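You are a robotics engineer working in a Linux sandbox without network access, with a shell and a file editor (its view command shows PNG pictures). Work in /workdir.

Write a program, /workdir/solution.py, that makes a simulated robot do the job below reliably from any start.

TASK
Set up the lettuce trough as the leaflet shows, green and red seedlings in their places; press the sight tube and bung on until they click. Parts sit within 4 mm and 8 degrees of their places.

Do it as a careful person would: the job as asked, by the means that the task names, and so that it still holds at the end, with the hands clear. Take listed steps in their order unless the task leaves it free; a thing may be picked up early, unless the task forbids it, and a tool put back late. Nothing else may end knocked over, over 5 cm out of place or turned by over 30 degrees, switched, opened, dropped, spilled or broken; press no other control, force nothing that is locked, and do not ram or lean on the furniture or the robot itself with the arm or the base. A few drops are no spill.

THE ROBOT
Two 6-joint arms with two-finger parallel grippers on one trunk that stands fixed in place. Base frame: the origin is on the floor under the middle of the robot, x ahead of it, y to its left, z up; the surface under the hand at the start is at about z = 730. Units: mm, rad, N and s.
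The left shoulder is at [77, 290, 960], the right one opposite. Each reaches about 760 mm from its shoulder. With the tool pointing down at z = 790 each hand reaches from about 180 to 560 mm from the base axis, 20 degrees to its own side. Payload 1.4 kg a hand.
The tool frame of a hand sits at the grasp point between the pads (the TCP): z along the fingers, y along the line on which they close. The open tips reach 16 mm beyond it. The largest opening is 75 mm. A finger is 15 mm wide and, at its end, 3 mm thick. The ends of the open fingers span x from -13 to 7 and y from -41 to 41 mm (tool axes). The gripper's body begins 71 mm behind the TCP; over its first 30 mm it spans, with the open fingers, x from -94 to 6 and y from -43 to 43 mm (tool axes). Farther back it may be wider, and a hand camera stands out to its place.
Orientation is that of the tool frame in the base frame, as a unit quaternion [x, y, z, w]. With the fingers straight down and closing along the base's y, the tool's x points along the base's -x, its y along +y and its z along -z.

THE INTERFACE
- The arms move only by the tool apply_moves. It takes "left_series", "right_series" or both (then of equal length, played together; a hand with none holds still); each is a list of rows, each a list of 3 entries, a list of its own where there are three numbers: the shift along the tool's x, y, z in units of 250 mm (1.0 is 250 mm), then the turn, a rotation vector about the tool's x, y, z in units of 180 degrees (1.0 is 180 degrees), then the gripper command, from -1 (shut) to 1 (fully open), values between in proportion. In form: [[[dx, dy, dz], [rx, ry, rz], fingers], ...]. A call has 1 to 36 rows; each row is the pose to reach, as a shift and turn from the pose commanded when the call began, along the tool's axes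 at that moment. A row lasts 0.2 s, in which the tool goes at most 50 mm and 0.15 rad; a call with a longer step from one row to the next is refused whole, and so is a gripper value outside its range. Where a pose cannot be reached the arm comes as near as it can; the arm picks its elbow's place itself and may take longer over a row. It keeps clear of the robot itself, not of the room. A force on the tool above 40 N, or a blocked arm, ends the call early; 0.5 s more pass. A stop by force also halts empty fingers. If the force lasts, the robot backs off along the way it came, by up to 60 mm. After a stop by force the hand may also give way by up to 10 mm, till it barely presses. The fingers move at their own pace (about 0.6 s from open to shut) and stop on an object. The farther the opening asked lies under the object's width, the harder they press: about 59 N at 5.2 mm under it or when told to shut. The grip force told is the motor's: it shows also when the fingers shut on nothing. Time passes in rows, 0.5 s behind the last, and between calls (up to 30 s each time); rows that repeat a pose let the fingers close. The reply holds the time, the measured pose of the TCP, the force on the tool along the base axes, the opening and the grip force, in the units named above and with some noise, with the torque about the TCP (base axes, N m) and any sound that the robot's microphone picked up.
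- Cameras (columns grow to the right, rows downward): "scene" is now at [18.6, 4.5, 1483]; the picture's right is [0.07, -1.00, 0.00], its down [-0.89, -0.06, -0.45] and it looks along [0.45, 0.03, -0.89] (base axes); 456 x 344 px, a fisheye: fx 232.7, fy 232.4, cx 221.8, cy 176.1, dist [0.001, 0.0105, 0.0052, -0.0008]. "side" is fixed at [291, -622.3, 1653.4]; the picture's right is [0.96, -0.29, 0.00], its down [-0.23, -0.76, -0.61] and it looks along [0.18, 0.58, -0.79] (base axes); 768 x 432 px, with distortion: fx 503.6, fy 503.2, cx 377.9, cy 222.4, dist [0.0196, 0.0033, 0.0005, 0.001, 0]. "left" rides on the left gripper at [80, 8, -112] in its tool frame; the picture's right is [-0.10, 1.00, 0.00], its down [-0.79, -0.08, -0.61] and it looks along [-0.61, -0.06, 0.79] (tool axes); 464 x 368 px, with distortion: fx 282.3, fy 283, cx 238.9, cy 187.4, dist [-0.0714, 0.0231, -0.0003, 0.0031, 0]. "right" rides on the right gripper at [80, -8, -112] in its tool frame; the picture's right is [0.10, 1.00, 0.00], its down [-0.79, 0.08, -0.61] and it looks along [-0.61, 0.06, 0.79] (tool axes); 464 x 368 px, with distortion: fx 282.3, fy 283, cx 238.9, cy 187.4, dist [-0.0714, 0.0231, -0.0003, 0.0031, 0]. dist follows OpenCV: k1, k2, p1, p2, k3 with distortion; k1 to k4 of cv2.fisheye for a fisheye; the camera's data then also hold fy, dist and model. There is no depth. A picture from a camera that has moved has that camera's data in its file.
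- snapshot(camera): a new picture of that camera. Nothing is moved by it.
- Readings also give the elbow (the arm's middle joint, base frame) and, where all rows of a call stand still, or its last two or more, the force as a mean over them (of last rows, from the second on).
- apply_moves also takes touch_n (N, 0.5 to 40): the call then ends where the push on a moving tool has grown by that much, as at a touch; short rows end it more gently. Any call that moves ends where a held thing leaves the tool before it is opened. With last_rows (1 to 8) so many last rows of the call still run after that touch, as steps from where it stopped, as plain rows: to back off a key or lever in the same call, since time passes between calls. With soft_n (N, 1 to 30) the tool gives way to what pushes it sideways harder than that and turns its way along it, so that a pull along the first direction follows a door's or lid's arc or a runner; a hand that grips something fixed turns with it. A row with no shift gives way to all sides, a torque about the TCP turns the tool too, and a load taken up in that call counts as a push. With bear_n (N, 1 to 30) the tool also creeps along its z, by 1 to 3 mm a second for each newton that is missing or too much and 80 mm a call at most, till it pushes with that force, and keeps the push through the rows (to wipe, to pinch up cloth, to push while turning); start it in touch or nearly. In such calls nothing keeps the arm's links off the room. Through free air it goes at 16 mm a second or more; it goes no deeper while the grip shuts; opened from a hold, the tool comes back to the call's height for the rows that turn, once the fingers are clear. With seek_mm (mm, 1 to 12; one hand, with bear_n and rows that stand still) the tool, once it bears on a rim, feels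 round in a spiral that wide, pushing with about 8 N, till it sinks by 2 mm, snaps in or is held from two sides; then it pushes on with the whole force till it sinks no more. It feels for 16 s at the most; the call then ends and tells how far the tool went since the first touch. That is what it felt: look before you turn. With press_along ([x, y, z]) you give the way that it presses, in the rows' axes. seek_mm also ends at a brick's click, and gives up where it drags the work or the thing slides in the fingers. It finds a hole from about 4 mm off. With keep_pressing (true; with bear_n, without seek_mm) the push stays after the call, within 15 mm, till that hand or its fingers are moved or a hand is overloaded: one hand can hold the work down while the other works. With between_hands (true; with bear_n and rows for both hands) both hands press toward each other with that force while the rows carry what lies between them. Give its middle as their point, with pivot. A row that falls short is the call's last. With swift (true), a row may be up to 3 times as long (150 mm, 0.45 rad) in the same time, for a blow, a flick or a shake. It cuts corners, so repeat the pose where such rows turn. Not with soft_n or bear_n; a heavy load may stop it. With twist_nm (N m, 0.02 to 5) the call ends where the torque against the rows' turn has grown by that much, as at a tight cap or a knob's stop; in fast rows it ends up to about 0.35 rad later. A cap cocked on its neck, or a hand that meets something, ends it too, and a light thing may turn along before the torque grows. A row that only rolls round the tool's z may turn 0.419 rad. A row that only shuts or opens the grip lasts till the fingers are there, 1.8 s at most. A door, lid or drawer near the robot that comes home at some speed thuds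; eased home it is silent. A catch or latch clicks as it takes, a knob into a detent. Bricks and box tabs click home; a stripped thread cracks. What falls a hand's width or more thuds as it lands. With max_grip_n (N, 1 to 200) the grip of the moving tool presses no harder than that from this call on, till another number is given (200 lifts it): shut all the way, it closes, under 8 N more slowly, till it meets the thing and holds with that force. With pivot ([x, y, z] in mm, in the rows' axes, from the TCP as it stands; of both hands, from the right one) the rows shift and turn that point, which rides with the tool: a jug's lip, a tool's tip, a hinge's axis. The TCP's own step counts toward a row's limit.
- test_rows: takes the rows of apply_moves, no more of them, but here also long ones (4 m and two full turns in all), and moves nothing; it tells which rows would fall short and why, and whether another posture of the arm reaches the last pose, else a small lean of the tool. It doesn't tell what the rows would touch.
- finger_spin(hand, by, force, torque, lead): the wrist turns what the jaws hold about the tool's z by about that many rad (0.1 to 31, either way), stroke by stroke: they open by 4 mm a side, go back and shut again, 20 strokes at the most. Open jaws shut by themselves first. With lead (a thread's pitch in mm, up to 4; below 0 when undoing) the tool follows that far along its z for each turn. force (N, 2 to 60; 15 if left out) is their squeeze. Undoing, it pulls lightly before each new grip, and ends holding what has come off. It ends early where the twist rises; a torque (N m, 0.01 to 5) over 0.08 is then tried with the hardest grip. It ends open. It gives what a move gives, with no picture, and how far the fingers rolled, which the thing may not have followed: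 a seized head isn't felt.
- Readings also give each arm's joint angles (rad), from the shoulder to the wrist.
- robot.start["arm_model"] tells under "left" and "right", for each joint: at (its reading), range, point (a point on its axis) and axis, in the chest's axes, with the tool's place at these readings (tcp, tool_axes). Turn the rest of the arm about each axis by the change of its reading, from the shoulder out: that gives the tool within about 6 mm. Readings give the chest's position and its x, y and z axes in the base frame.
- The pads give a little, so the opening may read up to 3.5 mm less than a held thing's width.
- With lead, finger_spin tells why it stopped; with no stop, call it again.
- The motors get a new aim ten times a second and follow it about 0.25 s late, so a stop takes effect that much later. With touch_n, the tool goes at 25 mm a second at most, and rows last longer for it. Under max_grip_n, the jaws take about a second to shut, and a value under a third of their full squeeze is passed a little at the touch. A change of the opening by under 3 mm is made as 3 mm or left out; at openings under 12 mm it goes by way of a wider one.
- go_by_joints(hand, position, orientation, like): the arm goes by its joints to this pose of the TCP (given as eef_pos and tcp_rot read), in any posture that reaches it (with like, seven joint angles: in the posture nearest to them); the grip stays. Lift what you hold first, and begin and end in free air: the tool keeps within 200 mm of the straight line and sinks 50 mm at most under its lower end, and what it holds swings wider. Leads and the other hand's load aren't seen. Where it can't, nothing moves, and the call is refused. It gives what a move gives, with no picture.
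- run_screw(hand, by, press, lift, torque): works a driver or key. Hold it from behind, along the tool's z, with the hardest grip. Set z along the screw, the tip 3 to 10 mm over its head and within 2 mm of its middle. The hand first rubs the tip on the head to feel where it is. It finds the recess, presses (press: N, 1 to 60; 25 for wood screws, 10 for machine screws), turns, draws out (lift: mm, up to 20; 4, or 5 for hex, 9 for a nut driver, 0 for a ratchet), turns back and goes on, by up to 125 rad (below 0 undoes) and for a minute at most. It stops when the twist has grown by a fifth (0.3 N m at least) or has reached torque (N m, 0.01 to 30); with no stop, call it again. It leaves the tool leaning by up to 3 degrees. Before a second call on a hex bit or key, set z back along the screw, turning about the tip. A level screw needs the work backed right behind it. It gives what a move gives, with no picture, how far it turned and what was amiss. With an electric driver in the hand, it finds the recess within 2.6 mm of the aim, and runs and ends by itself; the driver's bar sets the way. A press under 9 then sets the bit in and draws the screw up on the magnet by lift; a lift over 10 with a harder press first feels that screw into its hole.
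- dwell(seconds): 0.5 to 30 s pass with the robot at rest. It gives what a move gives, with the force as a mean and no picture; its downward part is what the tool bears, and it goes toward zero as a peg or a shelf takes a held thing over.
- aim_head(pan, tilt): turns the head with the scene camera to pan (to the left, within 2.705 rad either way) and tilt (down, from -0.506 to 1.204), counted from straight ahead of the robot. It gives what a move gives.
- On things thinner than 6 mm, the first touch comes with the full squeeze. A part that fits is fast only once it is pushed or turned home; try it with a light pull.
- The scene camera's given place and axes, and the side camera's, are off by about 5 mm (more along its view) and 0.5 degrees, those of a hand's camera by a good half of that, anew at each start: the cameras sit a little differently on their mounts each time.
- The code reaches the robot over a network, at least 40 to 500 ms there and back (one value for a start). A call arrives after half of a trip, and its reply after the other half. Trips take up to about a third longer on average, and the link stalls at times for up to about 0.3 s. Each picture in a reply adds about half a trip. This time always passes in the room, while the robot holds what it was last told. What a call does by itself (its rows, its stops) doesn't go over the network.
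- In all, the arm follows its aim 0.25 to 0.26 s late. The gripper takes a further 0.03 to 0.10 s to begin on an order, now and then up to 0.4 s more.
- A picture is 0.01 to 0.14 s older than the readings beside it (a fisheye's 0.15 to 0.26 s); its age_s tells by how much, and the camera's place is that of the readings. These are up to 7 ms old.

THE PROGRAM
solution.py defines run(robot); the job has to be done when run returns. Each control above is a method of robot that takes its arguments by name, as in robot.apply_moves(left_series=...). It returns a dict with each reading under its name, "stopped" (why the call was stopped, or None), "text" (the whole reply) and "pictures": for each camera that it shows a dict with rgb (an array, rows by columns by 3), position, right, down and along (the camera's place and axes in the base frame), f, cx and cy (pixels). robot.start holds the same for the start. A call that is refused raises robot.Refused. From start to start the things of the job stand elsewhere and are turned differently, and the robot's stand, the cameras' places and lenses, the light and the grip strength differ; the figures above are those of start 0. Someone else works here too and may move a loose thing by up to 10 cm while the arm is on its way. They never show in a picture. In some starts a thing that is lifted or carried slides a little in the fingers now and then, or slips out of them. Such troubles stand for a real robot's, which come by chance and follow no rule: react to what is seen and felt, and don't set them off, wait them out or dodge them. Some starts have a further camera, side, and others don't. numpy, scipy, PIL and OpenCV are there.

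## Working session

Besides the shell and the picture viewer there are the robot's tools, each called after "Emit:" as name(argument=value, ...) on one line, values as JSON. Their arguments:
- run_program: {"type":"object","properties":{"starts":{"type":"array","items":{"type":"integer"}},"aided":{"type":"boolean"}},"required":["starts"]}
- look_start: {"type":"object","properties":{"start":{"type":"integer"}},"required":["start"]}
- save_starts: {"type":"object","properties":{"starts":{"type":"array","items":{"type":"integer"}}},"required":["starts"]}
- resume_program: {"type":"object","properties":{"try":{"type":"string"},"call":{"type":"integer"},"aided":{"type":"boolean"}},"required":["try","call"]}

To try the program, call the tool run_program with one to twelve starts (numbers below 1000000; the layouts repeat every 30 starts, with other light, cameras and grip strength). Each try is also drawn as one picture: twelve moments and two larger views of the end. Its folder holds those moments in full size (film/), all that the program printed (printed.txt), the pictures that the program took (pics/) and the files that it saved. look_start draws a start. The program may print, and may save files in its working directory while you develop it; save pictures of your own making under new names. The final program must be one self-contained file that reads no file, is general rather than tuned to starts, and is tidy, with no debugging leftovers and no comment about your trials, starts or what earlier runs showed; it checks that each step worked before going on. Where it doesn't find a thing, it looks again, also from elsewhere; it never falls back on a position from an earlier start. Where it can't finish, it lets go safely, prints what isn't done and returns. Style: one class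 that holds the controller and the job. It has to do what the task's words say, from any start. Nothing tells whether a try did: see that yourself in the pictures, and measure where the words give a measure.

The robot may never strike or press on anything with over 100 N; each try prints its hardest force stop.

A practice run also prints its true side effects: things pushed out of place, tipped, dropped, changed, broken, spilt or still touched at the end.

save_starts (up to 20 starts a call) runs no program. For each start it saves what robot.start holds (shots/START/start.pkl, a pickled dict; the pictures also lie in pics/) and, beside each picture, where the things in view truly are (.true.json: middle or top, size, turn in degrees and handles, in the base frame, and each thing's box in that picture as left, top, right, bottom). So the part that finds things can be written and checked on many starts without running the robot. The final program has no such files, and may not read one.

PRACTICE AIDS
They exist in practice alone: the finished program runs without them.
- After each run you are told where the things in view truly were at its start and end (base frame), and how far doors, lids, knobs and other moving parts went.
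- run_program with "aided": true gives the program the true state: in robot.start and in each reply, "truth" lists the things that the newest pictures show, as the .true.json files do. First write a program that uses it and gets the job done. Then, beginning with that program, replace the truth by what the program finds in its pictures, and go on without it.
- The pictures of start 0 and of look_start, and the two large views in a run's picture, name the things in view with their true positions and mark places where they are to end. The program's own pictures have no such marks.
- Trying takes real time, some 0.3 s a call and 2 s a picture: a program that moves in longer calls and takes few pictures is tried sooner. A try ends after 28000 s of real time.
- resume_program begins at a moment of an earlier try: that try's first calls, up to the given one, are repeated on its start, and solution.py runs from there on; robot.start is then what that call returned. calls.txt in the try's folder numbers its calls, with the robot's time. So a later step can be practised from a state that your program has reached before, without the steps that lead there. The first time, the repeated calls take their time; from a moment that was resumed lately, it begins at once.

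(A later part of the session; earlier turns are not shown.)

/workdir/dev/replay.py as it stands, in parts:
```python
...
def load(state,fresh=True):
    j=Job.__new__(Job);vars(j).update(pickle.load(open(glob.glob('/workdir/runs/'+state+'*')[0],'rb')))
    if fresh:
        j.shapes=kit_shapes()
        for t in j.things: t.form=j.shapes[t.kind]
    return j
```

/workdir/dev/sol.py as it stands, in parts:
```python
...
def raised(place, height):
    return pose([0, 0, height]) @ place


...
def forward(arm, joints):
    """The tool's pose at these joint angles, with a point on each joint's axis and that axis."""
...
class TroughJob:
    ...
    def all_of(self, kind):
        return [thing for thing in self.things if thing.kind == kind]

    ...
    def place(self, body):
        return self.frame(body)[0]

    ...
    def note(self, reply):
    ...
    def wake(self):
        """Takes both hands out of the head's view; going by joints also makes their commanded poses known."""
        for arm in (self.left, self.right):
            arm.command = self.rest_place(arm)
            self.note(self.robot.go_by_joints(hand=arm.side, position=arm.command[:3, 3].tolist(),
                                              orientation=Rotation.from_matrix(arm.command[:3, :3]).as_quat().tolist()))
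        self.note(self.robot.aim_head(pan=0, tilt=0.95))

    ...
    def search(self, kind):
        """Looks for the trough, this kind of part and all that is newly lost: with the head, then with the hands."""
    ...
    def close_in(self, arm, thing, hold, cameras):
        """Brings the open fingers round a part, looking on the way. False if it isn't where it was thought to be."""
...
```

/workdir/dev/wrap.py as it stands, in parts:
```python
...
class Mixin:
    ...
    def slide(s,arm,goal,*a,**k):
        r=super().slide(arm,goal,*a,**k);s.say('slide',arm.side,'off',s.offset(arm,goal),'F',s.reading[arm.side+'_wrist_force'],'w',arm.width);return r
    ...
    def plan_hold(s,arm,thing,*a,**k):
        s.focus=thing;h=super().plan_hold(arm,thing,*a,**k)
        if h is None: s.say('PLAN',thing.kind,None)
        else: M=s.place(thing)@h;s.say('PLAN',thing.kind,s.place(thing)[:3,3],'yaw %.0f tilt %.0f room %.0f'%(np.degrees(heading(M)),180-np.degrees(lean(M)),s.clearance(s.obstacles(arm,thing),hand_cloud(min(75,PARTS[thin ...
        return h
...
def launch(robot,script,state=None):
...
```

```bash
cd /workdir/runs; python3 - <<'E'
import pickle,numpy as np,glob,collections
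out=pickle.load(open(glob.glob('028*/out.pkl')[0],'rb'))
for st in (3.5,10,20):
    o=[x for x in out if x[0]==st]
    print(st,'close',sorted(collections.Counter(round(x[2][0]-x[1][0],1) for x in o).items()))
    print(st,'hold1',sorted(collections.Counter(round(x[3][0]-x[2][0],1) for x in o).items()))
    print(st,'hold2',sorted(collections.Counter(round(x[4][0]-x[3][0],1) for x in o).items()))
    print('force',sorted(round(max(x[2][3:]),1) for x in o)[-6:])
# contact runs: durations of normal and failed closes
for r in sorted(glob.glob('027*')):
    L=pickle.load(open(r+'/log.pkl','rb'))['log'];t=0;seq=[]
    for n,k,rp in L:
        if 'right_series' in k and 'max_grip_n' in k and all(x[0]==[0,0,0] for x in k['right_series']):
            ws=[round((x[2]+1)*37.5,1) for x in k['right_series']]
            seq.append((ws,k['max_grip_n'],round(rp['time']-t,1),rp['right_gripper_width'],rp['right_grasp_force'],(rp['stopped'] or '')[:22]))
        t=rp.get('time',t)
    for i,s in enumerate(seq):
        if s[0][0]==56: 
            print(r,'|'.join(f'{x[0][-1]},{x[1]} t{x[2]} w{x[3]} f{x[4]} {x[5]}' for x in seq[max(i-6,0):i]))
E
```

```text
3.5 close [(0.9, 3), (1.0, 3), (1.4, 21), (1.5, 30)]
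3.5 hold1 [(0.9, 34), (1.0, 23)]
3.5 hold2 [(1.1, 32), (1.2, 25)]
force [0.1, 0.1, 0.1, 0.2, 0.2, 0.2]
10 close [(0.9, 12), (1.0, 4), (1.4, 15), (1.5, 25), (1.7, 1)]
10 hold1 [(0.9, 40), (1.0, 17)]
10 hold2 [(1.1, 22), (1.2, 35)]
force [0.2, 0.2, 0.2, 0.2, 0.2, 0.2]
20 close [(0.9, 5), (1.0, 3), (1.4, 12), (1.5, 35), (1.6, 1)]
20 hold1 [(0.9, 42), (1.0, 13), (1.1, 1)]
20 hold2 [(1.1, 26), (1.2, 29), (1.3, 1)]
force [0.2, 0.2, 0.2, 0.2, 0.2, 0.2]
027_start5 40.0,200 t1.2 w40.5 f0.1 |30.0,200 t1.8 w29.8 f8.4 stopped in row 6 (righ|40.0,200 t1.1 w39.8 f0.1 |30.0,200 t1.8 w30.5 f5.1 |40.0,200 t1.2 w40.5 f0.1 |30.0,200 t1.8 w30.2 f0.0 stopped in row 6 (righ
027_start5 40.0,200 t1.2 w39.5 f0.1 |0.0,1.5 t1.4 w31.0 f2.4 |40.0,200 t1.1 w40.0 f0.1 |0.0,1.5 t1.6 w31.5 f1.8 |40.0,200 t1.0 w40.5 f0.1 |0.0,1.5 t1.5 w31.5 f0.6 
027_start5 40.0,200 t1.2 w40.0 f0.1 |0.0,6 t1.7 w29.0 f8.2 |40.0,200 t1.2 w40.0 f0.0 |0.0,6 t1.6 w29.2 f7.0 |40.0,200 t1.1 w40.2 f0.0 |0.0,6 t1.8 w29.0 f7.4 
027_start5 40.0,200 t1.2 w40.5 f0.0 |0.0,3 t1.6 w30.8 f2.3 |40.0,200 t1.2 w39.8 f0.1 |0.0,3 t1.4 w29.0 f10.9 |40.0,200 t1.2 w40.0 f0.0 |0.0,3 t1.7 w28.2 f7.2 
027_start5 40.0,200 t1.2 w40.5 f0.1 |30.0,200 t1.3 w29.5 f8.1 |40.0,200 t1.0 w39.5 f0.0 |30.0,200 t1.2 w30.2 f4.5 |40.0,200 t1.1 w40.2 f0.1 |30.0,200 t1.0 w29.5 f8.5 stopped in row 1 (righ
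027_start5 40.0,200 t1.1 w40.2 f0.1 |30.0,200 t1.0 w29.5 f8.5 stopped in row 1 (righ|56.0,200 t1.1 w56.5 f0.0 |40.0,200 t1.7 w39.5 f0.0 |33.5,200 t1.2 w33.5 f0.1 |30.0,200 t1.0 w29.8 f0.0 stopped in row 2 (righ
027_start6 40.0,200 t1.1 w39.6 f0.1 |33.5,200 t1.3 w33.6 f0.1 |30.0,200 t1.2 w30.4 f3.7 |40.0,200 t1.3 w40.4 f0.0 |33.5,200 t1.4 w33.4 f0.0 |30.0,200 t1.1 w26.8 f4.3 stopped in row 2 (righ
027_start6 30.0,200 t1.1 w26.8 f4.3 stopped in row 2 (righ|56.0,200 t1.4 w55.5 f0.1 |40.0,200 t2.2 w39.4 f0.0 |30.0,200 t2.0 w30.4 f3.7 |40.0,200 t1.3 w40.4 f0.0 |30.0,200 t2.2 w29.8 f0.1 stopped in row 6 (righ
027_start6 40.0,200 t1.1 w39.8 f0.0 |0.0,1.5 t1.7 w30.4 f3.5 |40.0,200 t1.4 w40.4 f0.1 |0.0,1.5 t2.3 w27.3 f15.1 |40.0,200 t1.3 w39.4 f0.0 |0.0,1.5 t2.0 w27.4 f5.2 
027_start6 40.0,200 t2.0 w39.4 f0.1 |0.0,6 t1.7 w30.4 f4.2 |40.0,200 t1.4 w40.4 f0.1 |0.0,6 t2.3 w26.4 f15.0 |40.0,200 t1.4 w40.0 f0.1 |0.0,6 t2.5 w26.6 f7.0 
027_start6 40.0,200 t1.3 w39.9 f0.0 |0.0,3 t1.8 w30.4 f2.7 |40.0,200 t1.3 w39.4 f0.0 |0.0,3 t2.3 w26.2 f17.3 |40.0,200 t1.3 w40.4 f0.0 |0.0,3 t2.3 w26.2 f5.2 
027_start6 40.0,200 t2.0 w40.4 f0.2 |30.0,200 t1.1 w29.5 f6.9 stopped in row 2 (righ|40.0,200 t1.4 w39.6 f0.1 |30.0,200 t1.3 w30.3 f3.7 |40.0,200 t1.4 w40.4 f0.0 |30.0,200 t1.3 w30.0 f0.1 stopped in row 2 (righ
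027_start7 40.0,200 t1.4 w40.3 f0.1 |30.0,200 t1.2 w29.6 f7.5 stopped in row 2 (righ|40.0,200 t1.4 w39.4 f0.0 |30.0,200 t1.4 w30.3 f4.2 |40.0,200 t1.5 w40.3 f0.1 |30.0,200 t1.4 w29.6 f7.9 stopped in row 2 (righ
027_start7 40.0,200 t1.4 w39.6 f0.1 |33.5,200 t1.4 w33.7 f0.1 |30.0,200 t1.2 w30.3 f4.6 |40.0,200 t1.2 w40.3 f0.0 |33.5,200 t1.4 w33.3 f0.1 |30.0,200 t1.2 w29.6 f9.0 stopped in row 2 (righ
027_start7 30.0,200 t1.2 w29.6 f9.0 stopped in row 2 (righ|56.0,200 t1.4 w56.4 f0.1 |40.0,200 t2.0 w39.4 f0.1 |30.0,200 t2.0 w30.4 f5.1 |40.0,200 t1.2 w40.5 f0.2 |30.0,200 t2.0 w29.8 f0.0 stopped in row 6 (righ
027_start7 40.0,200 t1.4 w40.5 f0.0 |0.0,1.5 t1.8 w30.8 f2.4 |40.0,200 t1.3 w39.8 f0.0 |0.0,1.5 t1.8 w30.4 f3.6 |40.0,200 t1.2 w40.5 f0.1 |0.0,1.5 t2.3 w27.5 f4.2 
027_start7 40.0,200 t1.2 w39.8 f0.1 |0.0,6 t1.8 w29.8 f8.2 |40.0,200 t1.4 w39.8 f0.1 |0.0,6 t1.7 w30.4 f4.2 |40.0,200 t1.4 w40.5 f0.1 |0.0,6 t2.9 w27.5 f6.1 
027_start7 40.0,200 t1.4 w40.5 f0.0 |0.0,3 t2.0 w29.9 f7.5 |40.0,200 t1.2 w40.0 f0.1 |0.0,3 t1.6 w31.3 f1.9 |40.0,200 t1.4 w40.1 f0.0 |0.0,3 t2.4 w27.4 f1.3 
027_start8 40.0,200 t1.2 w39.9 f0.0 |0.0,6 t1.7 w28.9 f6.0 |40.0,200 t1.3 w39.9 f0.1 |0.0,6 t2.0 w29.3 f5.9 |40.0,200 t1.3 w40.3 f0.0 |0.0,6 t1.9 w28.9 f6.8 
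027_start8 40.0,200 t1.3 w39.9 f0.0 |0.0,3 t1.7 w30.4 f3.2 |40.0,200 t1.2 w40.3 f0.1 |0.0,3 t1.7 w30.8 f2.2 |40.0,200 t1.1 w39.9 f0.0 |0.0,3 t1.8 w30.4 f3.3 
027_start8 40.0,200 t1.8 w40.3 f0.1 |30.0,200 t1.1 w29.6 f7.7 stopped in row 2 (righ|40.0,200 t1.3 w39.5 f0.1 |30.0,200 t1.3 w30.4 f4.2 |40.0,200 t1.3 w40.3 f0.1 |30.0,200 t1.2 w29.6 f0.1 stopped in row 2 (righ
027_start8 40.0,200 t1.3 w40.7 f0.1 |33.5,200 t1.2 w33.4 f0.1 |30.0,200 t1.2 w29.6 f7.5 stopped in row 2 (righ|40.0,200 t1.3 w40.7 f0.1 |33.5,200 t1.2 w33.4 f0.0 |30.0,200 t1.0 w29.6 f0.7 stopped in row 2 (righ
027_start8 40.0,200 t1.3 w40.3 f0.0 |30.0,200 t2.1 w29.3 f7.3 |40.0,200 t1.2 w40.3 f0.1 |30.0,200 t2.1 w28.9 f7.0 |40.0,200 t1.3 w39.9 f0.0 |30.0,200 t1.8 w30.0 f0.2 stopped in row 6 (righ
027_start8 40.0,200 t1.8 w39.5 f0.1 |0.0,1.5 t1.6 w30.4 f3.9 |40.0,200 t1.3 w40.3 f0.1 |0.0,1.5 t1.7 w30.8 f2.3 |40.0,200 t1.3 w39.9 f0.1 |0.0,1.5 t1.7 w31.2 f1.6 
```

```bash
cd /workdir/dev; cat > /workdir/solution.py <<'E'
import sys
sys.path.insert(0,'/workdir/dev')
from wrap import *
def script(j):
    j.wake();j.search('seedling')
    arm=j.right
    def rows(ws,lim=200):
        t=j.reading['time']
        j.note(j.robot.apply_moves(right_series=[[[0,0,0],[0,0,0],2*w/75-1] for w in ws],max_grip_n=lim))
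        if j.reading['stopped']: arm.command=forward(arm,arm.joints)[0]
        return '%.1f/%.1f%s'%(arm.width,j.reading['right_grasp_force'],'S' if j.reading['stopped'] else '')
    S={'a75_56':[75,56,29.8],'b75_40':[75,40,29.8],'c45_45':[45,45,29.8],'d56':[56,29.8],'e75_35_h':[75,35,29.8,29.8],'f75':[75,29.8]}
    names=list(S);k0=int(abs(j.robot.start['left_eef_pos'][0])*10)%6
    ths=sorted(j.all_of('seedling'),key=lambda t:np.hypot(*j.place(t)[:2,3]))
    for n,th in enumerate(ths):
        hold=j.plan_hold(arm,th,j.place(th));arm.opening=56
        if not j.close_in(arm,th,hold,[arm.camera]): continue
        name=names[(n+k0)%6];out=[]
        for c in range(14):
            r=[rows([w,w]) for w in S[name]];out.append(r[-2]+'>'+r[-1])
            if j.reading['right_grasp_force']<1.5: break
        print('GRIP',name,len(out),*out)
        rows([56,56]);arm.opening=56
        j.slide(arm,raised(j.place(arm),70))
def run(robot): launch(robot,script)
E
```

```text
(no output)
```

Emit:
run_program(starts=[5,6,7,8], aided=true)

```text
start 5: the program ran to its end; ended at 179 s after 119 calls; force stops 0; side effects: trough plant broken; trough plant broken; trough plant broken; trough plant broken; trough plant broken; trough plant broken; picture: runs/029_start5/film.png
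truly, at the start (base frame, mm): lettuce trough middle [477.0, 31.0, 773.0], turned -89.0 degrees; level float middle [637.0, -202.0, 783.0], turned -89.0 degrees; trough lid middle [651.0, 33.0, 755.0], turned -89.0 degrees; net cup middle [451.0, 266.0, 761.0], turned -89.0 degrees; green lettuce seedling middle [458.0, -279.0, 777.0], turned -89.0 degrees; net cup middle [450.0, 341.0, 761.0], turned -89.0 degrees; red lettuce seedling middle [457.0, -204.0, 777.0], turned -39.0 degrees; net cup middle [449.0, 416.0, 761.0], turned -89.0 degrees; green lettuce seedling middle [538.0, -278.0, 777.0], turned 11.0 degrees; net cup middle [531.0, 267.0, 761.0], turned -89.0 degrees; red lettuce seedling middle [458.0, -354.0, 777.0], turned 61.0 degrees; net cup middle [530.0, 342.0, 761.0], turned -89.0 degrees; green lettuce seedling middle [538.0, -353.0, 777.0], turned 111.0 degrees; net cup middle [529.0, 417.0, 761.0], turned -89.0 degrees; red lettuce seedling middle [537.0, -203.0, 777.0], turned 161.0 degrees; sight tube middle [638.0, -277.0, 762.0], turned -89.0 degrees
truly, at the end (base frame, mm): lettuce trough middle [477.0, 31.0, 773.0], turned -89.0 degrees; level float middle [637.0, -202.0, 783.0], turned -89.0 degrees; trough lid middle [651.0, 33.0, 755.0], turned -89.0 degrees; net cup middle [451.0, 266.0, 761.0], turned -89.0 degrees; green lettuce seedling middle [457.0, -278.0, 777.0], turned -90.0 degrees; net cup middle [450.0, 341.0, 761.0], turned -89.0 degrees; red lettuce seedling middle [457.0, -204.0, 777.0], turned -39.0 degrees; net cup middle [449.0, 416.0, 761.0], turned -89.0 degrees; green lettuce seedling middle [538.0, -278.0, 777.0], turned 10.0 degrees; net cup middle [531.0, 267.0, 761.0], turned -89.0 degrees; red lettuce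 seedling middle [459.0, -354.0, 777.0], turned 61.0 degrees; net cup middle [530.0, 342.0, 761.0], turned -89.0 degrees; green lettuce seedling middle [538.0, -353.0, 777.0], turned 111.0 degrees; net cup middle [529.0, 417.0, 761.0], turned -89.0 degrees; red lettuce seedling middle [537.0, -204.0, 777.0], turned 161.0 degrees; sight tube middle [638.0, -277.0, 762.0], turned -89.0 degrees
real 180 sim 179 calls 119

start 6: the program ran to its end; ended at 171 s after 101 calls; force stops 0; side effects: trough plant broken; trough plant broken; trough plant broken; trough plant broken; trough plant broken; trough plant broken; picture: runs/029_start6/film.png
truly, at the start (base frame, mm): lettuce trough middle [480.0, 35.0, 773.0], turned -90.0 degrees; level float middle [637.0, -200.0, 783.0], turned -90.0 degrees; trough lid middle [654.0, 35.0, 755.0], turned -90.0 degrees; net cup middle [458.0, 270.0, 761.0], turned -90.0 degrees; green lettuce seedling middle [457.0, -275.0, 777.0], turned -90.0 degrees; net cup middle [458.0, 345.0, 761.0], turned -90.0 degrees; red lettuce seedling middle [457.0, -200.0, 777.0], turned -40.0 degrees; net cup middle [458.0, 420.0, 761.0], turned -90.0 degrees; green lettuce seedling middle [537.0, -275.0, 777.0], turned 10.0 degrees; net cup middle [538.0, 270.0, 761.0], turned -90.0 degrees; red lettuce seedling middle [457.0, -350.0, 777.0], turned 60.0 degrees; net cup middle [538.0, 345.0, 761.0], turned -90.0 degrees; green lettuce seedling middle [537.0, -350.0, 777.0], turned 110.0 degrees; net cup middle [538.0, 420.0, 761.0], turned -90.0 degrees; red lettuce seedling middle [537.0, -200.0, 777.0], turned 160.0 degrees; sight tube middle [637.0, -275.0, 762.0], turned -90.0 degrees
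truly, at the end (base frame, mm): lettuce trough middle [480.0, 35.0, 773.0], turned -90.0 degrees; level float middle [637.0, -200.0, 783.0], turned -90.0 degrees; trough lid middle [654.0, 35.0, 755.0], turned -90.0 degrees; net cup middle [458.0, 270.0, 761.0], turned -90.0 degrees; green lettuce seedling middle [457.0, -275.0, 777.0], turned -90.0 degrees; net cup middle [458.0, 345.0, 761.0], turned -90.0 degrees; red lettuce seedling middle [457.0, -199.0, 777.0], turned -40.0 degrees; net cup middle [458.0, 420.0, 761.0], turned -90.0 degrees; green lettuce seedling middle [537.0, -274.0, 777.0], turned 10.0 degrees; net cup middle [538.0, 270.0, 761.0], turned -90.0 degrees; red lettuce seedling middle [457.0, -350.0, 777.0], turned 60.0 degrees; net cup middle [538.0, 345.0, 761.0], turned -90.0 degrees; green lettuce seedling middle [537.0, -350.0, 777.0], turned 110.0 degrees; net cup middle [538.0, 420.0, 761.0], turned -90.0 degrees; red lettuce seedling middle [537.0, -200.0, 777.0], turned 160.0 degrees; sight tube middle [637.0, -275.0, 762.0], turned -90.0 degrees
real 163 sim 171 calls 101

start 7: the program ran to its end; ended at 332 s after 206 calls; force stops 0; side effects: trough plant broken; trough plant broken; trough plant broken; picture: runs/029_start7/film.png
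truly, at the start (base frame, mm): lettuce trough middle [488.0, 30.0, 773.0], turned -90.0 degrees; level float middle [645.0, -205.0, 783.0], turned -90.0 degrees; trough lid middle [662.0, 30.0, 755.0], turned -90.0 degrees; net cup middle [465.0, 265.0, 761.0], turned -90.0 degrees; green lettuce seedling middle [465.0, -280.0, 777.0], turned -90.0 degrees; net cup middle [465.0, 340.0, 761.0], turned -90.0 degrees; red lettuce seedling middle [465.0, -205.0, 777.0], turned -40.0 degrees; net cup middle [465.0, 415.0, 761.0], turned -90.0 degrees; green lettuce seedling middle [545.0, -280.0, 777.0], turned 10.0 degrees; net cup middle [545.0, 265.0, 761.0], turned -90.0 degrees; red lettuce seedling middle [465.0, -355.0, 777.0], turned 60.0 degrees; net cup middle [545.0, 340.0, 761.0], turned -90.0 degrees; green lettuce seedling middle [545.0, -355.0, 777.0], turned 110.0 degrees; net cup middle [545.0, 415.0, 761.0], turned -90.0 degrees; red lettuce seedling middle [545.0, -205.0, 777.0], turned 160.0 degrees; sight tube middle [645.0, -280.0, 762.0], turned -90.0 degrees
truly, at the end (base frame, mm): lettuce trough middle [488.0, 30.0, 773.0], turned -90.0 degrees; level float middle [645.0, -205.0, 783.0], turned -90.0 degrees; trough lid middle [662.0, 30.0, 755.0], turned -90.0 degrees; net cup middle [465.0, 265.0, 761.0], turned -90.0 degrees; green lettuce seedling middle [465.0, -279.0, 777.0], turned -91.0 degrees; net cup middle [465.0, 340.0, 761.0], turned -90.0 degrees; red lettuce seedling middle [465.0, -205.0, 777.0], turned -40.0 degrees; net cup middle [465.0, 415.0, 761.0], turned -90.0 degrees; green lettuce seedling middle [545.0, -279.0, 777.0], turned 11.0 degrees; net cup middle [545.0, 265.0, 761.0], turned -90.0 degrees; red lettuce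 seedling middle [465.0, -356.0, 777.0], turned 60.0 degrees; net cup middle [545.0, 340.0, 761.0], turned -90.0 degrees; green lettuce seedling middle [545.0, -355.0, 777.0], turned 112.0 degrees; net cup middle [545.0, 415.0, 761.0], turned -90.0 degrees; red lettuce seedling middle [545.0, -205.0, 777.0], turned 160.0 degrees; sight tube middle [645.0, -280.0, 762.0], turned -90.0 degrees
real 334 sim 331 calls 206

start 8: the program ran to its end; ended at 253 s after 171 calls; force stops 0; side effects: trough plant broken; trough plant broken; trough plant broken; trough plant broken; picture: runs/029_start8/film.png
truly, at the start (base frame, mm): lettuce trough middle [488.0, 30.0, 773.0], turned -90.0 degrees; level float middle [645.0, -205.0, 783.0], turned -90.0 degrees; trough lid middle [662.0, 30.0, 755.0], turned -90.0 degrees; net cup middle [465.0, 265.0, 761.0], turned -90.0 degrees; green lettuce seedling middle [465.0, -280.0, 777.0], turned -90.0 degrees; net cup middle [465.0, 340.0, 761.0], turned -90.0 degrees; red lettuce seedling middle [465.0, -205.0, 777.0], turned -40.0 degrees; net cup middle [465.0, 415.0, 761.0], turned -90.0 degrees; green lettuce seedling middle [545.0, -280.0, 777.0], turned 10.0 degrees; net cup middle [545.0, 265.0, 761.0], turned -90.0 degrees; red lettuce seedling middle [465.0, -355.0, 777.0], turned 60.0 degrees; net cup middle [545.0, 340.0, 761.0], turned -90.0 degrees; green lettuce seedling middle [545.0, -355.0, 777.0], turned 110.0 degrees; net cup middle [545.0, 415.0, 761.0], turned -90.0 degrees; red lettuce seedling middle [545.0, -205.0, 777.0], turned 160.0 degrees; sight tube middle [645.0, -280.0, 762.0], turned -90.0 degrees
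truly, at the end (base frame, mm): lettuce trough middle [488.0, 30.0, 773.0], turned -90.0 degrees; level float middle [645.0, -205.0, 783.0], turned -90.0 degrees; trough lid middle [662.0, 30.0, 755.0], turned -90.0 degrees; net cup middle [465.0, 265.0, 761.0], turned -90.0 degrees; green lettuce seedling middle [465.0, -279.0, 777.0], turned -90.0 degrees; net cup middle [465.0, 340.0, 761.0], turned -90.0 degrees; red lettuce seedling middle [465.0, -205.0, 777.0], turned -39.0 degrees; net cup middle [465.0, 415.0, 761.0], turned -90.0 degrees; green lettuce seedling middle [545.0, -281.0, 777.0], turned 9.0 degrees; net cup middle [545.0, 265.0, 761.0], turned -90.0 degrees; red lettuce seedling middle [465.0, -355.0, 777.0], turned 60.0 degrees; net cup middle [545.0, 340.0, 761.0], turned -90.0 degrees; green lettuce seedling middle [545.0, -355.0, 777.0], turned 110.0 degrees; net cup middle [545.0, 415.0, 761.0], turned -90.0 degrees; red lettuce seedling middle [545.0, -205.0, 777.0], turned 160.0 degrees; sight tube middle [645.0, -280.0, 762.0], turned -90.0 degrees
real 266 sim 253 calls 171
```

```bash
cd /workdir/runs; grep -h GRIP 029*/trace.txt | sort | sed 's/\/0\.[012]>/>/g' | cut -c1-260
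```

```text
GRIP a75_56 14 55.9>29.4/9.1S 55.9>29.2/10.4S 55.8>30.4/3.1 55.9>29.4/8.6S 55.8>30.4/4.0 55.9>29.2/8.8S 55.9>28.7/12.6S 55.9>29.1/8.5S 55.8>30.3/3.4 55.9>28.6/13.4S 55.9>28.9/7.8 55.4>30.1/3.2 56.4>29.9/2.9 56.4>29.9/3.3
GRIP a75_56 2 55.8>30.4/3.7 55.9>30.0/0.0S
GRIP a75_56 2 55.9>28.9/5.4S 55.9>29.6/0.0
GRIP a75_56 4 56.5>30.5/5.0 56.0>29.8/8.6S 55.8>30.5/5.0 56.0>29.8/0.0S
GRIP b75_40 1 40.0>29.7/0.0S
GRIP b75_40 10 39.8>30.5/2.8 39.8>30.5/4.0 39.8>30.5/4.1 40.0>29.5/9.4S 40.0>29.5/8.4S 40.0>29.5/9.7S 40.0>29.5/9.0S 39.5>30.2/4.4 39.8>30.5/3.4 40.0>29.8/0.0S
GRIP b75_40 14 39.9>29.3/7.9S 39.9>29.3/7.6S 39.9>29.3/7.8S 39.9>29.3/7.7S 39.9>28.9/7.5S 39.5>30.0/2.9 39.9>29.3/7.0S 39.9>28.9/7.6 39.5>30.0/2.4 39.5>30.0/2.5 40.3>30.0/2.8 39.9>28.9/7.2S 39.9>28.9/7.2 39.9>28.9/7.7
GRIP b75_40 14 40.0>28.6/11.1S 40.0>28.7/8.1 40.0>28.9/7.7 40.0>28.9/7.6 40.0>28.9/8.0 39.6>30.1/2.4 39.8>30.3/2.2 40.3>29.9/3.1S 39.6>30.1/2.4 39.8>30.1/2.4 39.4>29.9/2.3 39.8>30.1/2.2 39.4>29.9/3.0 39.6>30.1/2.4
GRIP c45_45 1 44.8>29.6/0.1S
GRIP c45_45 10 44.7>30.4/4.1 45.4>30.1/4.0 45.1>29.7/7.2S 44.7>30.4/3.6 45.4>30.3/4.1 45.3>29.7/6.9S 44.7>30.4/3.1 45.4>30.3/4.0 45.3>23.2/16.4S 45.0>30.0/0.2
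GRIP c45_45 3 44.8>30.2/4.1 45.2>30.0/4.7 45.0>29.8/0.0S
GRIP c45_45 4 45.1>29.4/9.9S 45.4>30.3/4.9 45.2>24.7/11.2S 44.9>29.8/0.0
GRIP d56 13 55.8>30.6/5.0 55.6>30.4/4.9 56.4>30.3/5.4 56.3>30.3/5.3 56.3>30.3/6.1 56.3>30.3/5.8 56.3>30.3/6.1 56.3>30.3/5.7 56.3>30.3/5.5 56.3>30.3/5.6 56.3>30.3/5.9 56.3>30.3/6.1 56.3>29.6/0.0S
GRIP d56 2 55.9>29.2/1.7S 56.4>29.4/0.1
GRIP d56 6 55.8>30.5/4.3 56.5>30.5/5.2 56.5>30.2/5.4 56.2>30.2/4.9 56.2>30.2/6.0 56.2>29.5/0.1S
GRIP d56 9 55.9>30.4/3.2 56.2>30.0/3.8 56.2>29.6/7.7S 56.6>30.0/3.7 56.2>29.3/7.1S 56.2>30.0/3.8 56.2>29.3/7.7S 56.2>30.0/4.0 56.2>29.6/0.0S
GRIP e75_35_h 1 29.5/0.5S>29.5/0.1
GRIP e75_35_h 1 30.1/0.1S>30.1/0.1
GRIP e75_35_h 14 29.3/7.7S>29.3/7.5 29.3/7.1S>29.3/7.1 29.3/7.5S>29.3/7.5 29.3/7.3S>29.3/7.0 29.3/7.1S>29.3/7.1 29.3/7.6S>29.3/7.4 29.3/7.3S>29.3/7.3 30.0/2.7>30.0/2.9 30.0/2.7>30.0/2.9 30.0/2.7>30.0/2.9 28.9/7.5S>28.9/7.5 28.9/7.2S>28.9/7.2 28.9/7.0S>28.9/6.8
GRIP e75_35_h 2 30.4/4.5>30.4/4.8 26.7/5.4S>29.9/0.1
GRIP f75 1 74.9>29.6/0.0S
GRIP f75 14 75.0>29.6/8.0S 75.0>30.3/4.5 75.0>30.3/5.4 74.5>29.6/8.7S 75.0>30.3/4.6 74.5>28.6/11.9S 75.0>29.1/7.7 74.8>29.9/3.8 74.8>29.1/8.1S 74.8>29.1/7.7 74.8>29.9/3.7 75.0>30.1/3.1 74.8>29.1/8.5S 74.6>30.3/2.3
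GRIP f75 2 74.5>30.5/5.3 75.0>29.5/0.1S
GRIP f75 3 75.0>30.4/3.7 74.5>24.9/10.1S 74.8>29.8/0.0
```

```bash
cd /workdir/runs; python3 - <<'E'
import pickle,numpy as np,glob,collections
C=collections.defaultdict(list)
for r in sorted(glob.glob('026*')+glob.glob('027*')+glob.glob('029*')):
    L=pickle.load(open(r+'/log.pkl','rb'))['log'];t=0;w=75
    for n,k,rp in L:
        if 'right_series' in k and all(x[0]==[0,0,0] for x in k['right_series']):
            a=round((k['right_series'][-1][2]+1)*37.5,1)
            if a<w-2: C[(a,k.get('max_grip_n'))].append((rp['stopped'] is not None,round(rp['time']-t,1),rp['right_gripper_width'],rp['right_grasp_force']))
        t=rp.get('time',t);w=rp.get('right_gripper_width',w)
for k,v in sorted(C.items(),key=lambda kv:(kv[0][1] or 0,kv[0][0])):
    if len(v)>4: print(k,len(v),'stops',sum(x[0] for x in v),'t nostop',np.round(np.percentile([x[1] for x in v if not x[0]],[10,50,90]),1),'w',np.percentile([x[2] for x in v],[0,5,50,95,100]).round(1))
L=pickle.load(open('029_start6/log.pkl','rb'))['log']
for n,k,rp in L:
    if rp.get('stopped'): print(rp['text'][:300].replace('\n',' | '), [l for l in rp['text'].split('\n') if not l.startswith(('left','right','chest','head','time','truth'))]);break
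E
```

```text
(0.0, 1.5) 67 stops 0 t nostop [1.5 1.7 1.8] w [27.3 30.3 30.8 31.2 31.5]
(0.0, 3) 52 stops 0 t nostop [1.6 1.7 1.9] w [26.2 27.8 30.4 31.  31.3]
(0.0, 6) 60 stops 0 t nostop [1.6 1.8 2. ] w [26.4 28.8 29.  30.4 30.5]
(29.8, 200) 147 stops 61 t nostop [1.2 1.4 1.6] w [23.2 28.7 29.9 30.5 30.6]
(30.0, 200) 110 stops 55 t nostop [1.1 1.3 2. ] w [26.8 29.3 29.7 30.5 30.6]
(33.5, 200) 32 stops 0 t nostop [1.2 1.4 1.4] w [33.3 33.3 33.4 33.7 34. ]
(35.0, 200) 18 stops 0 t nostop [1.3 1.3 1.5] w [34.6 34.6 35.  35.  35. ]
(40.0, 200) 63 stops 0 t nostop [1.2 1.4 2.1] w [39.4 39.4 39.9 40.3 40.5]
(56.0, 200) 22 stops 0 t nostop [1.2 1.4 1.4] w [55.4 55.8 55.9 56.4 56.5]
time: 41.6 | left_eef_pos: [495.1, 293.9, 909.8] | left_tcp_rot: [-0.02, 0.992, 0.013, 0.127] | left_wrist_force: [-1.6, -0.1, 0.0] | left_mean force: [-0.56, 0.0, -0.41] | left_ft_torque: [0.01, -0.03, 0.01] | left_gripper_width: 75.0 | left_grasp_force: 0.0 | left_joint angles: [0.023, 0.588, 0.0, 1.326, 0.974, 1 ['stopped in row 2 (right hand): the held thing left the tool; the commanded pose is now the measured one']
```

```bash
cd /workdir/dev; cat > /workdir/solution.py <<'E'
import sys
sys.path.insert(0,'/workdir/dev')
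from wrap import *
def script(j):
    j.wake();j.search('seedling')
    arm=j.right
    def rows(ws,lim=200,**k):
        t=j.reading['time']
        j.note(j.robot.apply_moves(right_series=[[[0,0,0],[0,0,0],2*w/75-1] for w in ws],max_grip_n=lim,**k))
        if j.reading['stopped']: arm.command=forward(arm,arm.joints)[0]
        return '%.1f/%.1f%s'%(arm.width,j.reading['right_grasp_force'],'S' if j.reading['stopped'] else '')
    S={'g30.5':([30.5]*2,200),'h30.9':([30.9]*2,200),'i30.5lim3':([30.5]*2,3),'k29.8one':([29.8],200),'l30.5one':([30.5],200),'m29.8lim20':([29.8]*2,20)}
    names=list(S);k0=int(abs(j.robot.start['left_eef_pos'][0])*10)%6
    ths=sorted(j.all_of('seedling'),key=lambda t:np.hypot(*j.place(t)[:2,3]))
    for n,th in enumerate(ths):
        hold=j.plan_hold(arm,th,j.place(th));arm.opening=56
        if not j.close_in(arm,th,hold,[arm.camera]): continue
        name=names[(n+k0)%6];out=[];bad=0
        for c in range(20):
            rows([42,42]);out.append(rows(*S[name]))
            bad=bad+1 if j.reading['right_grasp_force']<0.6 else 0
            if bad>1: break
        print('GRIP',name,len(out),*out)
        rows([56,56]);arm.opening=56
        j.slide(arm,raised(j.place(arm),70))
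def run(robot): launch(robot,script)
E
```

```text
(no output)
```

Emit:
run_program(starts=[5,6,8], aided=true)

```text
start 5: the program ran to its end; ended at 294 s after 210 calls; force stops 0; side effects: trough plant broken; trough plant broken; trough plant broken; picture: runs/030_start5/film.png
truly, at the start (base frame, mm): lettuce trough middle [477.0, 31.0, 773.0], turned -89.0 degrees; level float middle [637.0, -202.0, 783.0], turned -89.0 degrees; trough lid middle [651.0, 33.0, 755.0], turned -89.0 degrees; net cup middle [451.0, 266.0, 761.0], turned -89.0 degrees; green lettuce seedling middle [458.0, -279.0, 777.0], turned -89.0 degrees; net cup middle [450.0, 341.0, 761.0], turned -89.0 degrees; red lettuce seedling middle [457.0, -204.0, 777.0], turned -39.0 degrees; net cup middle [449.0, 416.0, 761.0], turned -89.0 degrees; green lettuce seedling middle [538.0, -278.0, 777.0], turned 11.0 degrees; net cup middle [531.0, 267.0, 761.0], turned -89.0 degrees; red lettuce seedling middle [458.0, -354.0, 777.0], turned 61.0 degrees; net cup middle [530.0, 342.0, 761.0], turned -89.0 degrees; green lettuce seedling middle [538.0, -353.0, 777.0], turned 111.0 degrees; net cup middle [529.0, 417.0, 761.0], turned -89.0 degrees; red lettuce seedling middle [537.0, -203.0, 777.0], turned 161.0 degrees; sight tube middle [638.0, -277.0, 762.0], turned -89.0 degrees
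truly, at the end (base frame, mm): lettuce trough middle [477.0, 31.0, 773.0], turned -89.0 degrees; level float middle [637.0, -202.0, 783.0], turned -89.0 degrees; trough lid middle [651.0, 33.0, 755.0], turned -89.0 degrees; net cup middle [451.0, 266.0, 761.0], turned -89.0 degrees; green lettuce seedling middle [458.0, -279.0, 777.0], turned -89.0 degrees; net cup middle [450.0, 341.0, 761.0], turned -89.0 degrees; red lettuce seedling middle [457.0, -204.0, 777.0], turned -39.0 degrees; net cup middle [449.0, 416.0, 761.0], turned -89.0 degrees; green lettuce seedling middle [538.0, -278.0, 777.0], turned 8.0 degrees; net cup middle [531.0, 267.0, 761.0], turned -89.0 degrees; red lettuce seedling middle [459.0, -353.0, 777.0], turned 61.0 degrees; net cup middle [530.0, 342.0, 761.0], turned -89.0 degrees; green lettuce seedling middle [539.0, -353.0, 777.0], turned 111.0 degrees; net cup middle [529.0, 417.0, 761.0], turned -89.0 degrees; red lettuce seedling middle [537.0, -203.0, 777.0], turned 161.0 degrees; sight tube middle [638.0, -277.0, 762.0], turned -89.0 degrees
real 323 sim 294 calls 210

start 6: the program ran to its end; ended at 280 s after 166 calls; force stops 0; side effects: trough plant broken; trough plant broken; trough plant broken; trough plant broken; picture: runs/030_start6/film.png
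truly, at the start (base frame, mm): lettuce trough middle [480.0, 35.0, 773.0], turned -90.0 degrees; level float middle [637.0, -200.0, 783.0], turned -90.0 degrees; trough lid middle [654.0, 35.0, 755.0], turned -90.0 degrees; net cup middle [458.0, 270.0, 761.0], turned -90.0 degrees; green lettuce seedling middle [457.0, -275.0, 777.0], turned -90.0 degrees; net cup middle [458.0, 345.0, 761.0], turned -90.0 degrees; red lettuce seedling middle [457.0, -200.0, 777.0], turned -40.0 degrees; net cup middle [458.0, 420.0, 761.0], turned -90.0 degrees; green lettuce seedling middle [537.0, -275.0, 777.0], turned 10.0 degrees; net cup middle [538.0, 270.0, 761.0], turned -90.0 degrees; red lettuce seedling middle [457.0, -350.0, 777.0], turned 60.0 degrees; net cup middle [538.0, 345.0, 761.0], turned -90.0 degrees; green lettuce seedling middle [537.0, -350.0, 777.0], turned 110.0 degrees; net cup middle [538.0, 420.0, 761.0], turned -90.0 degrees; red lettuce seedling middle [537.0, -200.0, 777.0], turned 160.0 degrees; sight tube middle [637.0, -275.0, 762.0], turned -90.0 degrees
truly, at the end (base frame, mm): lettuce trough middle [480.0, 35.0, 773.0], turned -90.0 degrees; level float middle [637.0, -200.0, 783.0], turned -90.0 degrees; trough lid middle [654.0, 35.0, 755.0], turned -90.0 degrees; net cup middle [458.0, 270.0, 761.0], turned -90.0 degrees; green lettuce seedling middle [457.0, -275.0, 777.0], turned -91.0 degrees; net cup middle [458.0, 345.0, 761.0], turned -90.0 degrees; red lettuce seedling middle [457.0, -200.0, 777.0], turned -40.0 degrees; net cup middle [458.0, 420.0, 761.0], turned -90.0 degrees; green lettuce seedling middle [537.0, -274.0, 777.0], turned 11.0 degrees; net cup middle [538.0, 270.0, 761.0], turned -90.0 degrees; red lettuce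 seedling middle [457.0, -349.0, 777.0], turned 61.0 degrees; net cup middle [538.0, 345.0, 761.0], turned -90.0 degrees; green lettuce seedling middle [537.0, -350.0, 777.0], turned 110.0 degrees; net cup middle [538.0, 420.0, 761.0], turned -90.0 degrees; red lettuce seedling middle [537.0, -200.0, 777.0], turned 160.0 degrees; sight tube middle [637.0, -275.0, 762.0], turned -90.0 degrees
real 313 sim 280 calls 166

start 8: the program ran to its end; ended at 191 s after 116 calls; force stops 0; side effects: trough plant broken; trough plant broken; trough plant broken; trough plant broken; trough plant broken; trough plant broken; picture: runs/030_start8/film.png
truly, at the start (base frame, mm): lettuce trough middle [488.0, 30.0, 773.0], turned -90.0 degrees; level float middle [645.0, -205.0, 783.0], turned -90.0 degrees; trough lid middle [662.0, 30.0, 755.0], turned -90.0 degrees; net cup middle [465.0, 265.0, 761.0], turned -90.0 degrees; green lettuce seedling middle [465.0, -280.0, 777.0], turned -90.0 degrees; net cup middle [465.0, 340.0, 761.0], turned -90.0 degrees; red lettuce seedling middle [465.0, -205.0, 777.0], turned -40.0 degrees; net cup middle [465.0, 415.0, 761.0], turned -90.0 degrees; green lettuce seedling middle [545.0, -280.0, 777.0], turned 10.0 degrees; net cup middle [545.0, 265.0, 761.0], turned -90.0 degrees; red lettuce seedling middle [465.0, -355.0, 777.0], turned 60.0 degrees; net cup middle [545.0, 340.0, 761.0], turned -90.0 degrees; green lettuce seedling middle [545.0, -355.0, 777.0], turned 110.0 degrees; net cup middle [545.0, 415.0, 761.0], turned -90.0 degrees; red lettuce seedling middle [545.0, -205.0, 777.0], turned 160.0 degrees; sight tube middle [645.0, -280.0, 762.0], turned -90.0 degrees
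truly, at the end (base frame, mm): lettuce trough middle [488.0, 30.0, 773.0], turned -90.0 degrees; level float middle [645.0, -205.0, 783.0], turned -90.0 degrees; trough lid middle [662.0, 30.0, 755.0], turned -90.0 degrees; net cup middle [465.0, 265.0, 761.0], turned -90.0 degrees; green lettuce seedling middle [465.0, -279.0, 777.0], turned -90.0 degrees; net cup middle [465.0, 340.0, 761.0], turned -90.0 degrees; red lettuce seedling middle [465.0, -205.0, 777.0], turned -41.0 degrees; net cup middle [465.0, 415.0, 761.0], turned -90.0 degrees; green lettuce seedling middle [545.0, -279.0, 777.0], turned 10.0 degrees; net cup middle [545.0, 265.0, 761.0], turned -90.0 degrees; red lettuce seedling middle [465.0, -355.0, 777.0], turned 61.0 degrees; net cup middle [545.0, 340.0, 761.0], turned -90.0 degrees; green lettuce seedling middle [545.0, -355.0, 777.0], turned 110.0 degrees; net cup middle [545.0, 415.0, 761.0], turned -90.0 degrees; red lettuce seedling middle [545.0, -205.0, 777.0], turned 159.0 degrees; sight tube middle [645.0, -280.0, 762.0], turned -90.0 degrees
real 196 sim 191 calls 116
```

```bash
cd /workdir/runs; grep -h GRIP 030*/trace.txt | sort | cut -c1-260
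```

```text
GRIP g30.5 20 29.6/7.0 30.0/6.2S 29.6/7.0 29.6/7.6S 29.6/7.2 29.6/7.2 29.6/7.1S 29.6/7.9 29.6/7.4S 29.6/6.9 29.6/7.3 29.6/7.5S 29.6/7.7 29.6/7.3S 29.6/6.7 29.6/6.9 29.6/7.5 29.6/7.1 29.6/7.2 30.4/0.1
GRIP g30.5 20 29.7/7.0 29.7/6.5 29.7/6.5 29.5/6.8 29.5/6.6 29.5/6.5 29.5/6.5 29.5/6.4 29.5/6.8 29.7/6.9S 29.7/6.8 29.7/6.4 29.7/6.6S 29.5/6.9 29.5/5.9 29.5/6.8 29.5/6.7S 29.5/6.9 29.8/6.3S 29.7/6.9
GRIP g30.5 20 31.0/3.6 30.0/8.1 30.0/8.1S 30.0/7.8 30.0/7.5 30.0/8.3S 30.0/7.9S 30.0/7.8 30.0/7.8 30.0/7.5S 30.0/7.1S 30.8/4.0 30.0/8.1S 30.0/7.6 30.0/8.4 30.0/8.2S 30.0/7.2S 30.0/8.1 30.0/8.2S 30.0/8.5
GRIP h30.9 3 30.0/6.7 31.2/0.1 31.2/0.1
GRIP h30.9 3 31.0/1.7 30.5/0.1 30.5/0.0
GRIP h30.9 9 31.0/2.0 31.2/0.5 29.5/5.3 31.0/1.9 31.2/0.5 29.5/5.6 31.0/1.4 31.2/0.4 30.9/0.1
GRIP i30.5lim3 2 30.0/0.1 29.3/0.1
GRIP i30.5lim3 20 30.2/4.8 30.0/5.2 30.0/5.6 30.0/5.2 30.0/5.8 30.0/5.6 30.5/3.7S 30.0/6.5 30.5/3.7 30.0/7.2 30.5/3.1 30.5/5.1 30.8/2.4 30.5/3.4S 30.0/6.6 30.8/3.6S 30.5/4.7 30.5/5.0 31.0/2.8 30.8/4.1S
GRIP i30.5lim3 5 30.4/3.3S 30.3/3.7 30.8/2.8 30.4/0.0 29.4/0.0
GRIP k29.8one 2 30.0/0.0S 30.0/0.1
GRIP k29.8one 2 30.0/0.1S 30.0/0.1
GRIP k29.8one 7 30.5/4.8 30.5/5.2 30.2/5.7 30.2/5.5 30.2/5.4 29.8/0.1S 29.8/0.1
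GRIP l30.5one 20 29.8/6.9 29.7/7.0 29.7/6.5 29.7/7.2 29.8/6.6 29.7/6.6 29.7/6.5 29.8/6.7 29.7/7.0 29.7/6.7 29.8/5.8 29.7/6.7 29.7/6.9 29.8/5.6 29.7/6.9 29.5/6.9 29.7/6.8 29.8/7.7 29.8/7.1 29.8/5.7S
GRIP l30.5one 20 30.0/8.3 30.0/7.5 29.8/8.4 29.8/8.1 29.8/8.3 29.8/8.1 29.8/8.3 29.8/8.1S 29.8/7.7 29.8/8.9 29.8/8.3 29.8/7.7S 29.8/8.2 29.8/7.4S 29.8/8.0 29.8/8.3 29.8/7.9 29.8/8.0 29.8/8.5 29.8/8.2
GRIP l30.5one 4 29.6/6.4 29.6/5.6 30.4/0.0 30.4/0.0
GRIP m29.8lim20 11 30.5/4.7 30.5/5.1 30.0/8.1S 29.5/9.3S 30.5/4.4 30.5/4.8 30.2/5.2 29.8/8.4S 30.0/7.7S 29.5/0.0S 29.5/0.1
GRIP m29.8lim20 3 23.2/16.0S 30.0/0.1 30.0/0.0
GRIP m29.8lim20 5 30.4/4.2 30.0/5.9S 30.0/5.8S 29.6/0.0S 29.6/0.1
```

```bash
cd /workdir/dev; cat > /workdir/solution.py <<'E'
import sys
sys.path.insert(0,'/workdir/dev')
from wrap import *
def script(j):
    j.wake();j.search('tube')
    arm=j.right
    def rows(ws,lim=200,**k):
        t=j.reading['time']
        j.note(j.robot.apply_moves(right_series=[[[0,0,0],[0,0,0],2*w/75-1] for w in ws],max_grip_n=lim,**k))
        if j.reading['stopped']: arm.command=forward(arm,arm.joints)[0]
        return '%.1f/%.1f%s(%.1f)'%(arm.width,j.reading['right_grasp_force'],'S' if j.reading['stopped'] else '',j.reading['time']-t)
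    th=j.all_of('tube')[0]
    hold=j.plan_hold(arm,th,j.place(th));arm.opening=48
    j.close_in(arm,th,hold,[arm.camera])
    for a,lim in ((24,200),(23.5,200),(23,200),(22.3,200),(21,200),(0,2),(0,6),(0,12)):
        out=[]
        for c in range(20):
            rows([35,35]);out.append(rows([a,a],lim))
        print('GRIP',a,lim,*out)
    rows([48,48])
def run(robot): launch(robot,script)
E
```

```text
(no output)
```

Emit:
run_program(starts=[6], aided=true)

```text
start 6: the program ran to its end; ended at 515 s after 337 calls; force stops 0; side effects: none; picture: runs/031_start6/film.png
truly, at the start (base frame, mm): lettuce trough middle [480.0, 35.0, 773.0], turned -90.0 degrees; level float middle [637.0, -200.0, 783.0], turned -90.0 degrees; trough lid middle [654.0, 35.0, 755.0], turned -90.0 degrees; net cup middle [458.0, 270.0, 761.0], turned -90.0 degrees; green lettuce seedling middle [457.0, -275.0, 777.0], turned -90.0 degrees; net cup middle [458.0, 345.0, 761.0], turned -90.0 degrees; red lettuce seedling middle [457.0, -200.0, 777.0], turned -40.0 degrees; net cup middle [458.0, 420.0, 761.0], turned -90.0 degrees; green lettuce seedling middle [537.0, -275.0, 777.0], turned 10.0 degrees; net cup middle [538.0, 270.0, 761.0], turned -90.0 degrees; red lettuce seedling middle [457.0, -350.0, 777.0], turned 60.0 degrees; net cup middle [538.0, 345.0, 761.0], turned -90.0 degrees; green lettuce seedling middle [537.0, -350.0, 777.0], turned 110.0 degrees; net cup middle [538.0, 420.0, 761.0], turned -90.0 degrees; red lettuce seedling middle [537.0, -200.0, 777.0], turned 160.0 degrees; sight tube middle [637.0, -275.0, 762.0], turned -90.0 degrees
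truly, at the end (base frame, mm): lettuce trough middle [480.0, 35.0, 773.0], turned -90.0 degrees; level float middle [637.0, -200.0, 783.0], turned -90.0 degrees; trough lid middle [654.0, 35.0, 755.0], turned -90.0 degrees; net cup middle [458.0, 270.0, 761.0], turned -90.0 degrees; green lettuce seedling middle [457.0, -275.0, 777.0], turned -90.0 degrees; net cup middle [458.0, 345.0, 761.0], turned -90.0 degrees; red lettuce seedling middle [457.0, -200.0, 777.0], turned -40.0 degrees; net cup middle [458.0, 420.0, 761.0], turned -90.0 degrees; green lettuce seedling middle [537.0, -275.0, 777.0], turned 10.0 degrees; net cup middle [538.0, 270.0, 761.0], turned -90.0 degrees; red lettuce seedling middle [457.0, -350.0, 777.0], turned 60.0 degrees; net cup middle [538.0, 345.0, 761.0], turned -90.0 degrees; green lettuce seedling middle [537.0, -350.0, 777.0], turned 110.0 degrees; net cup middle [538.0, 420.0, 761.0], turned -90.0 degrees; red lettuce seedling middle [537.0, -200.0, 777.0], turned 160.0 degrees; sight tube middle [638.0, -275.0, 762.0], turned -90.0 degrees
real 501 sim 515 calls 337
```

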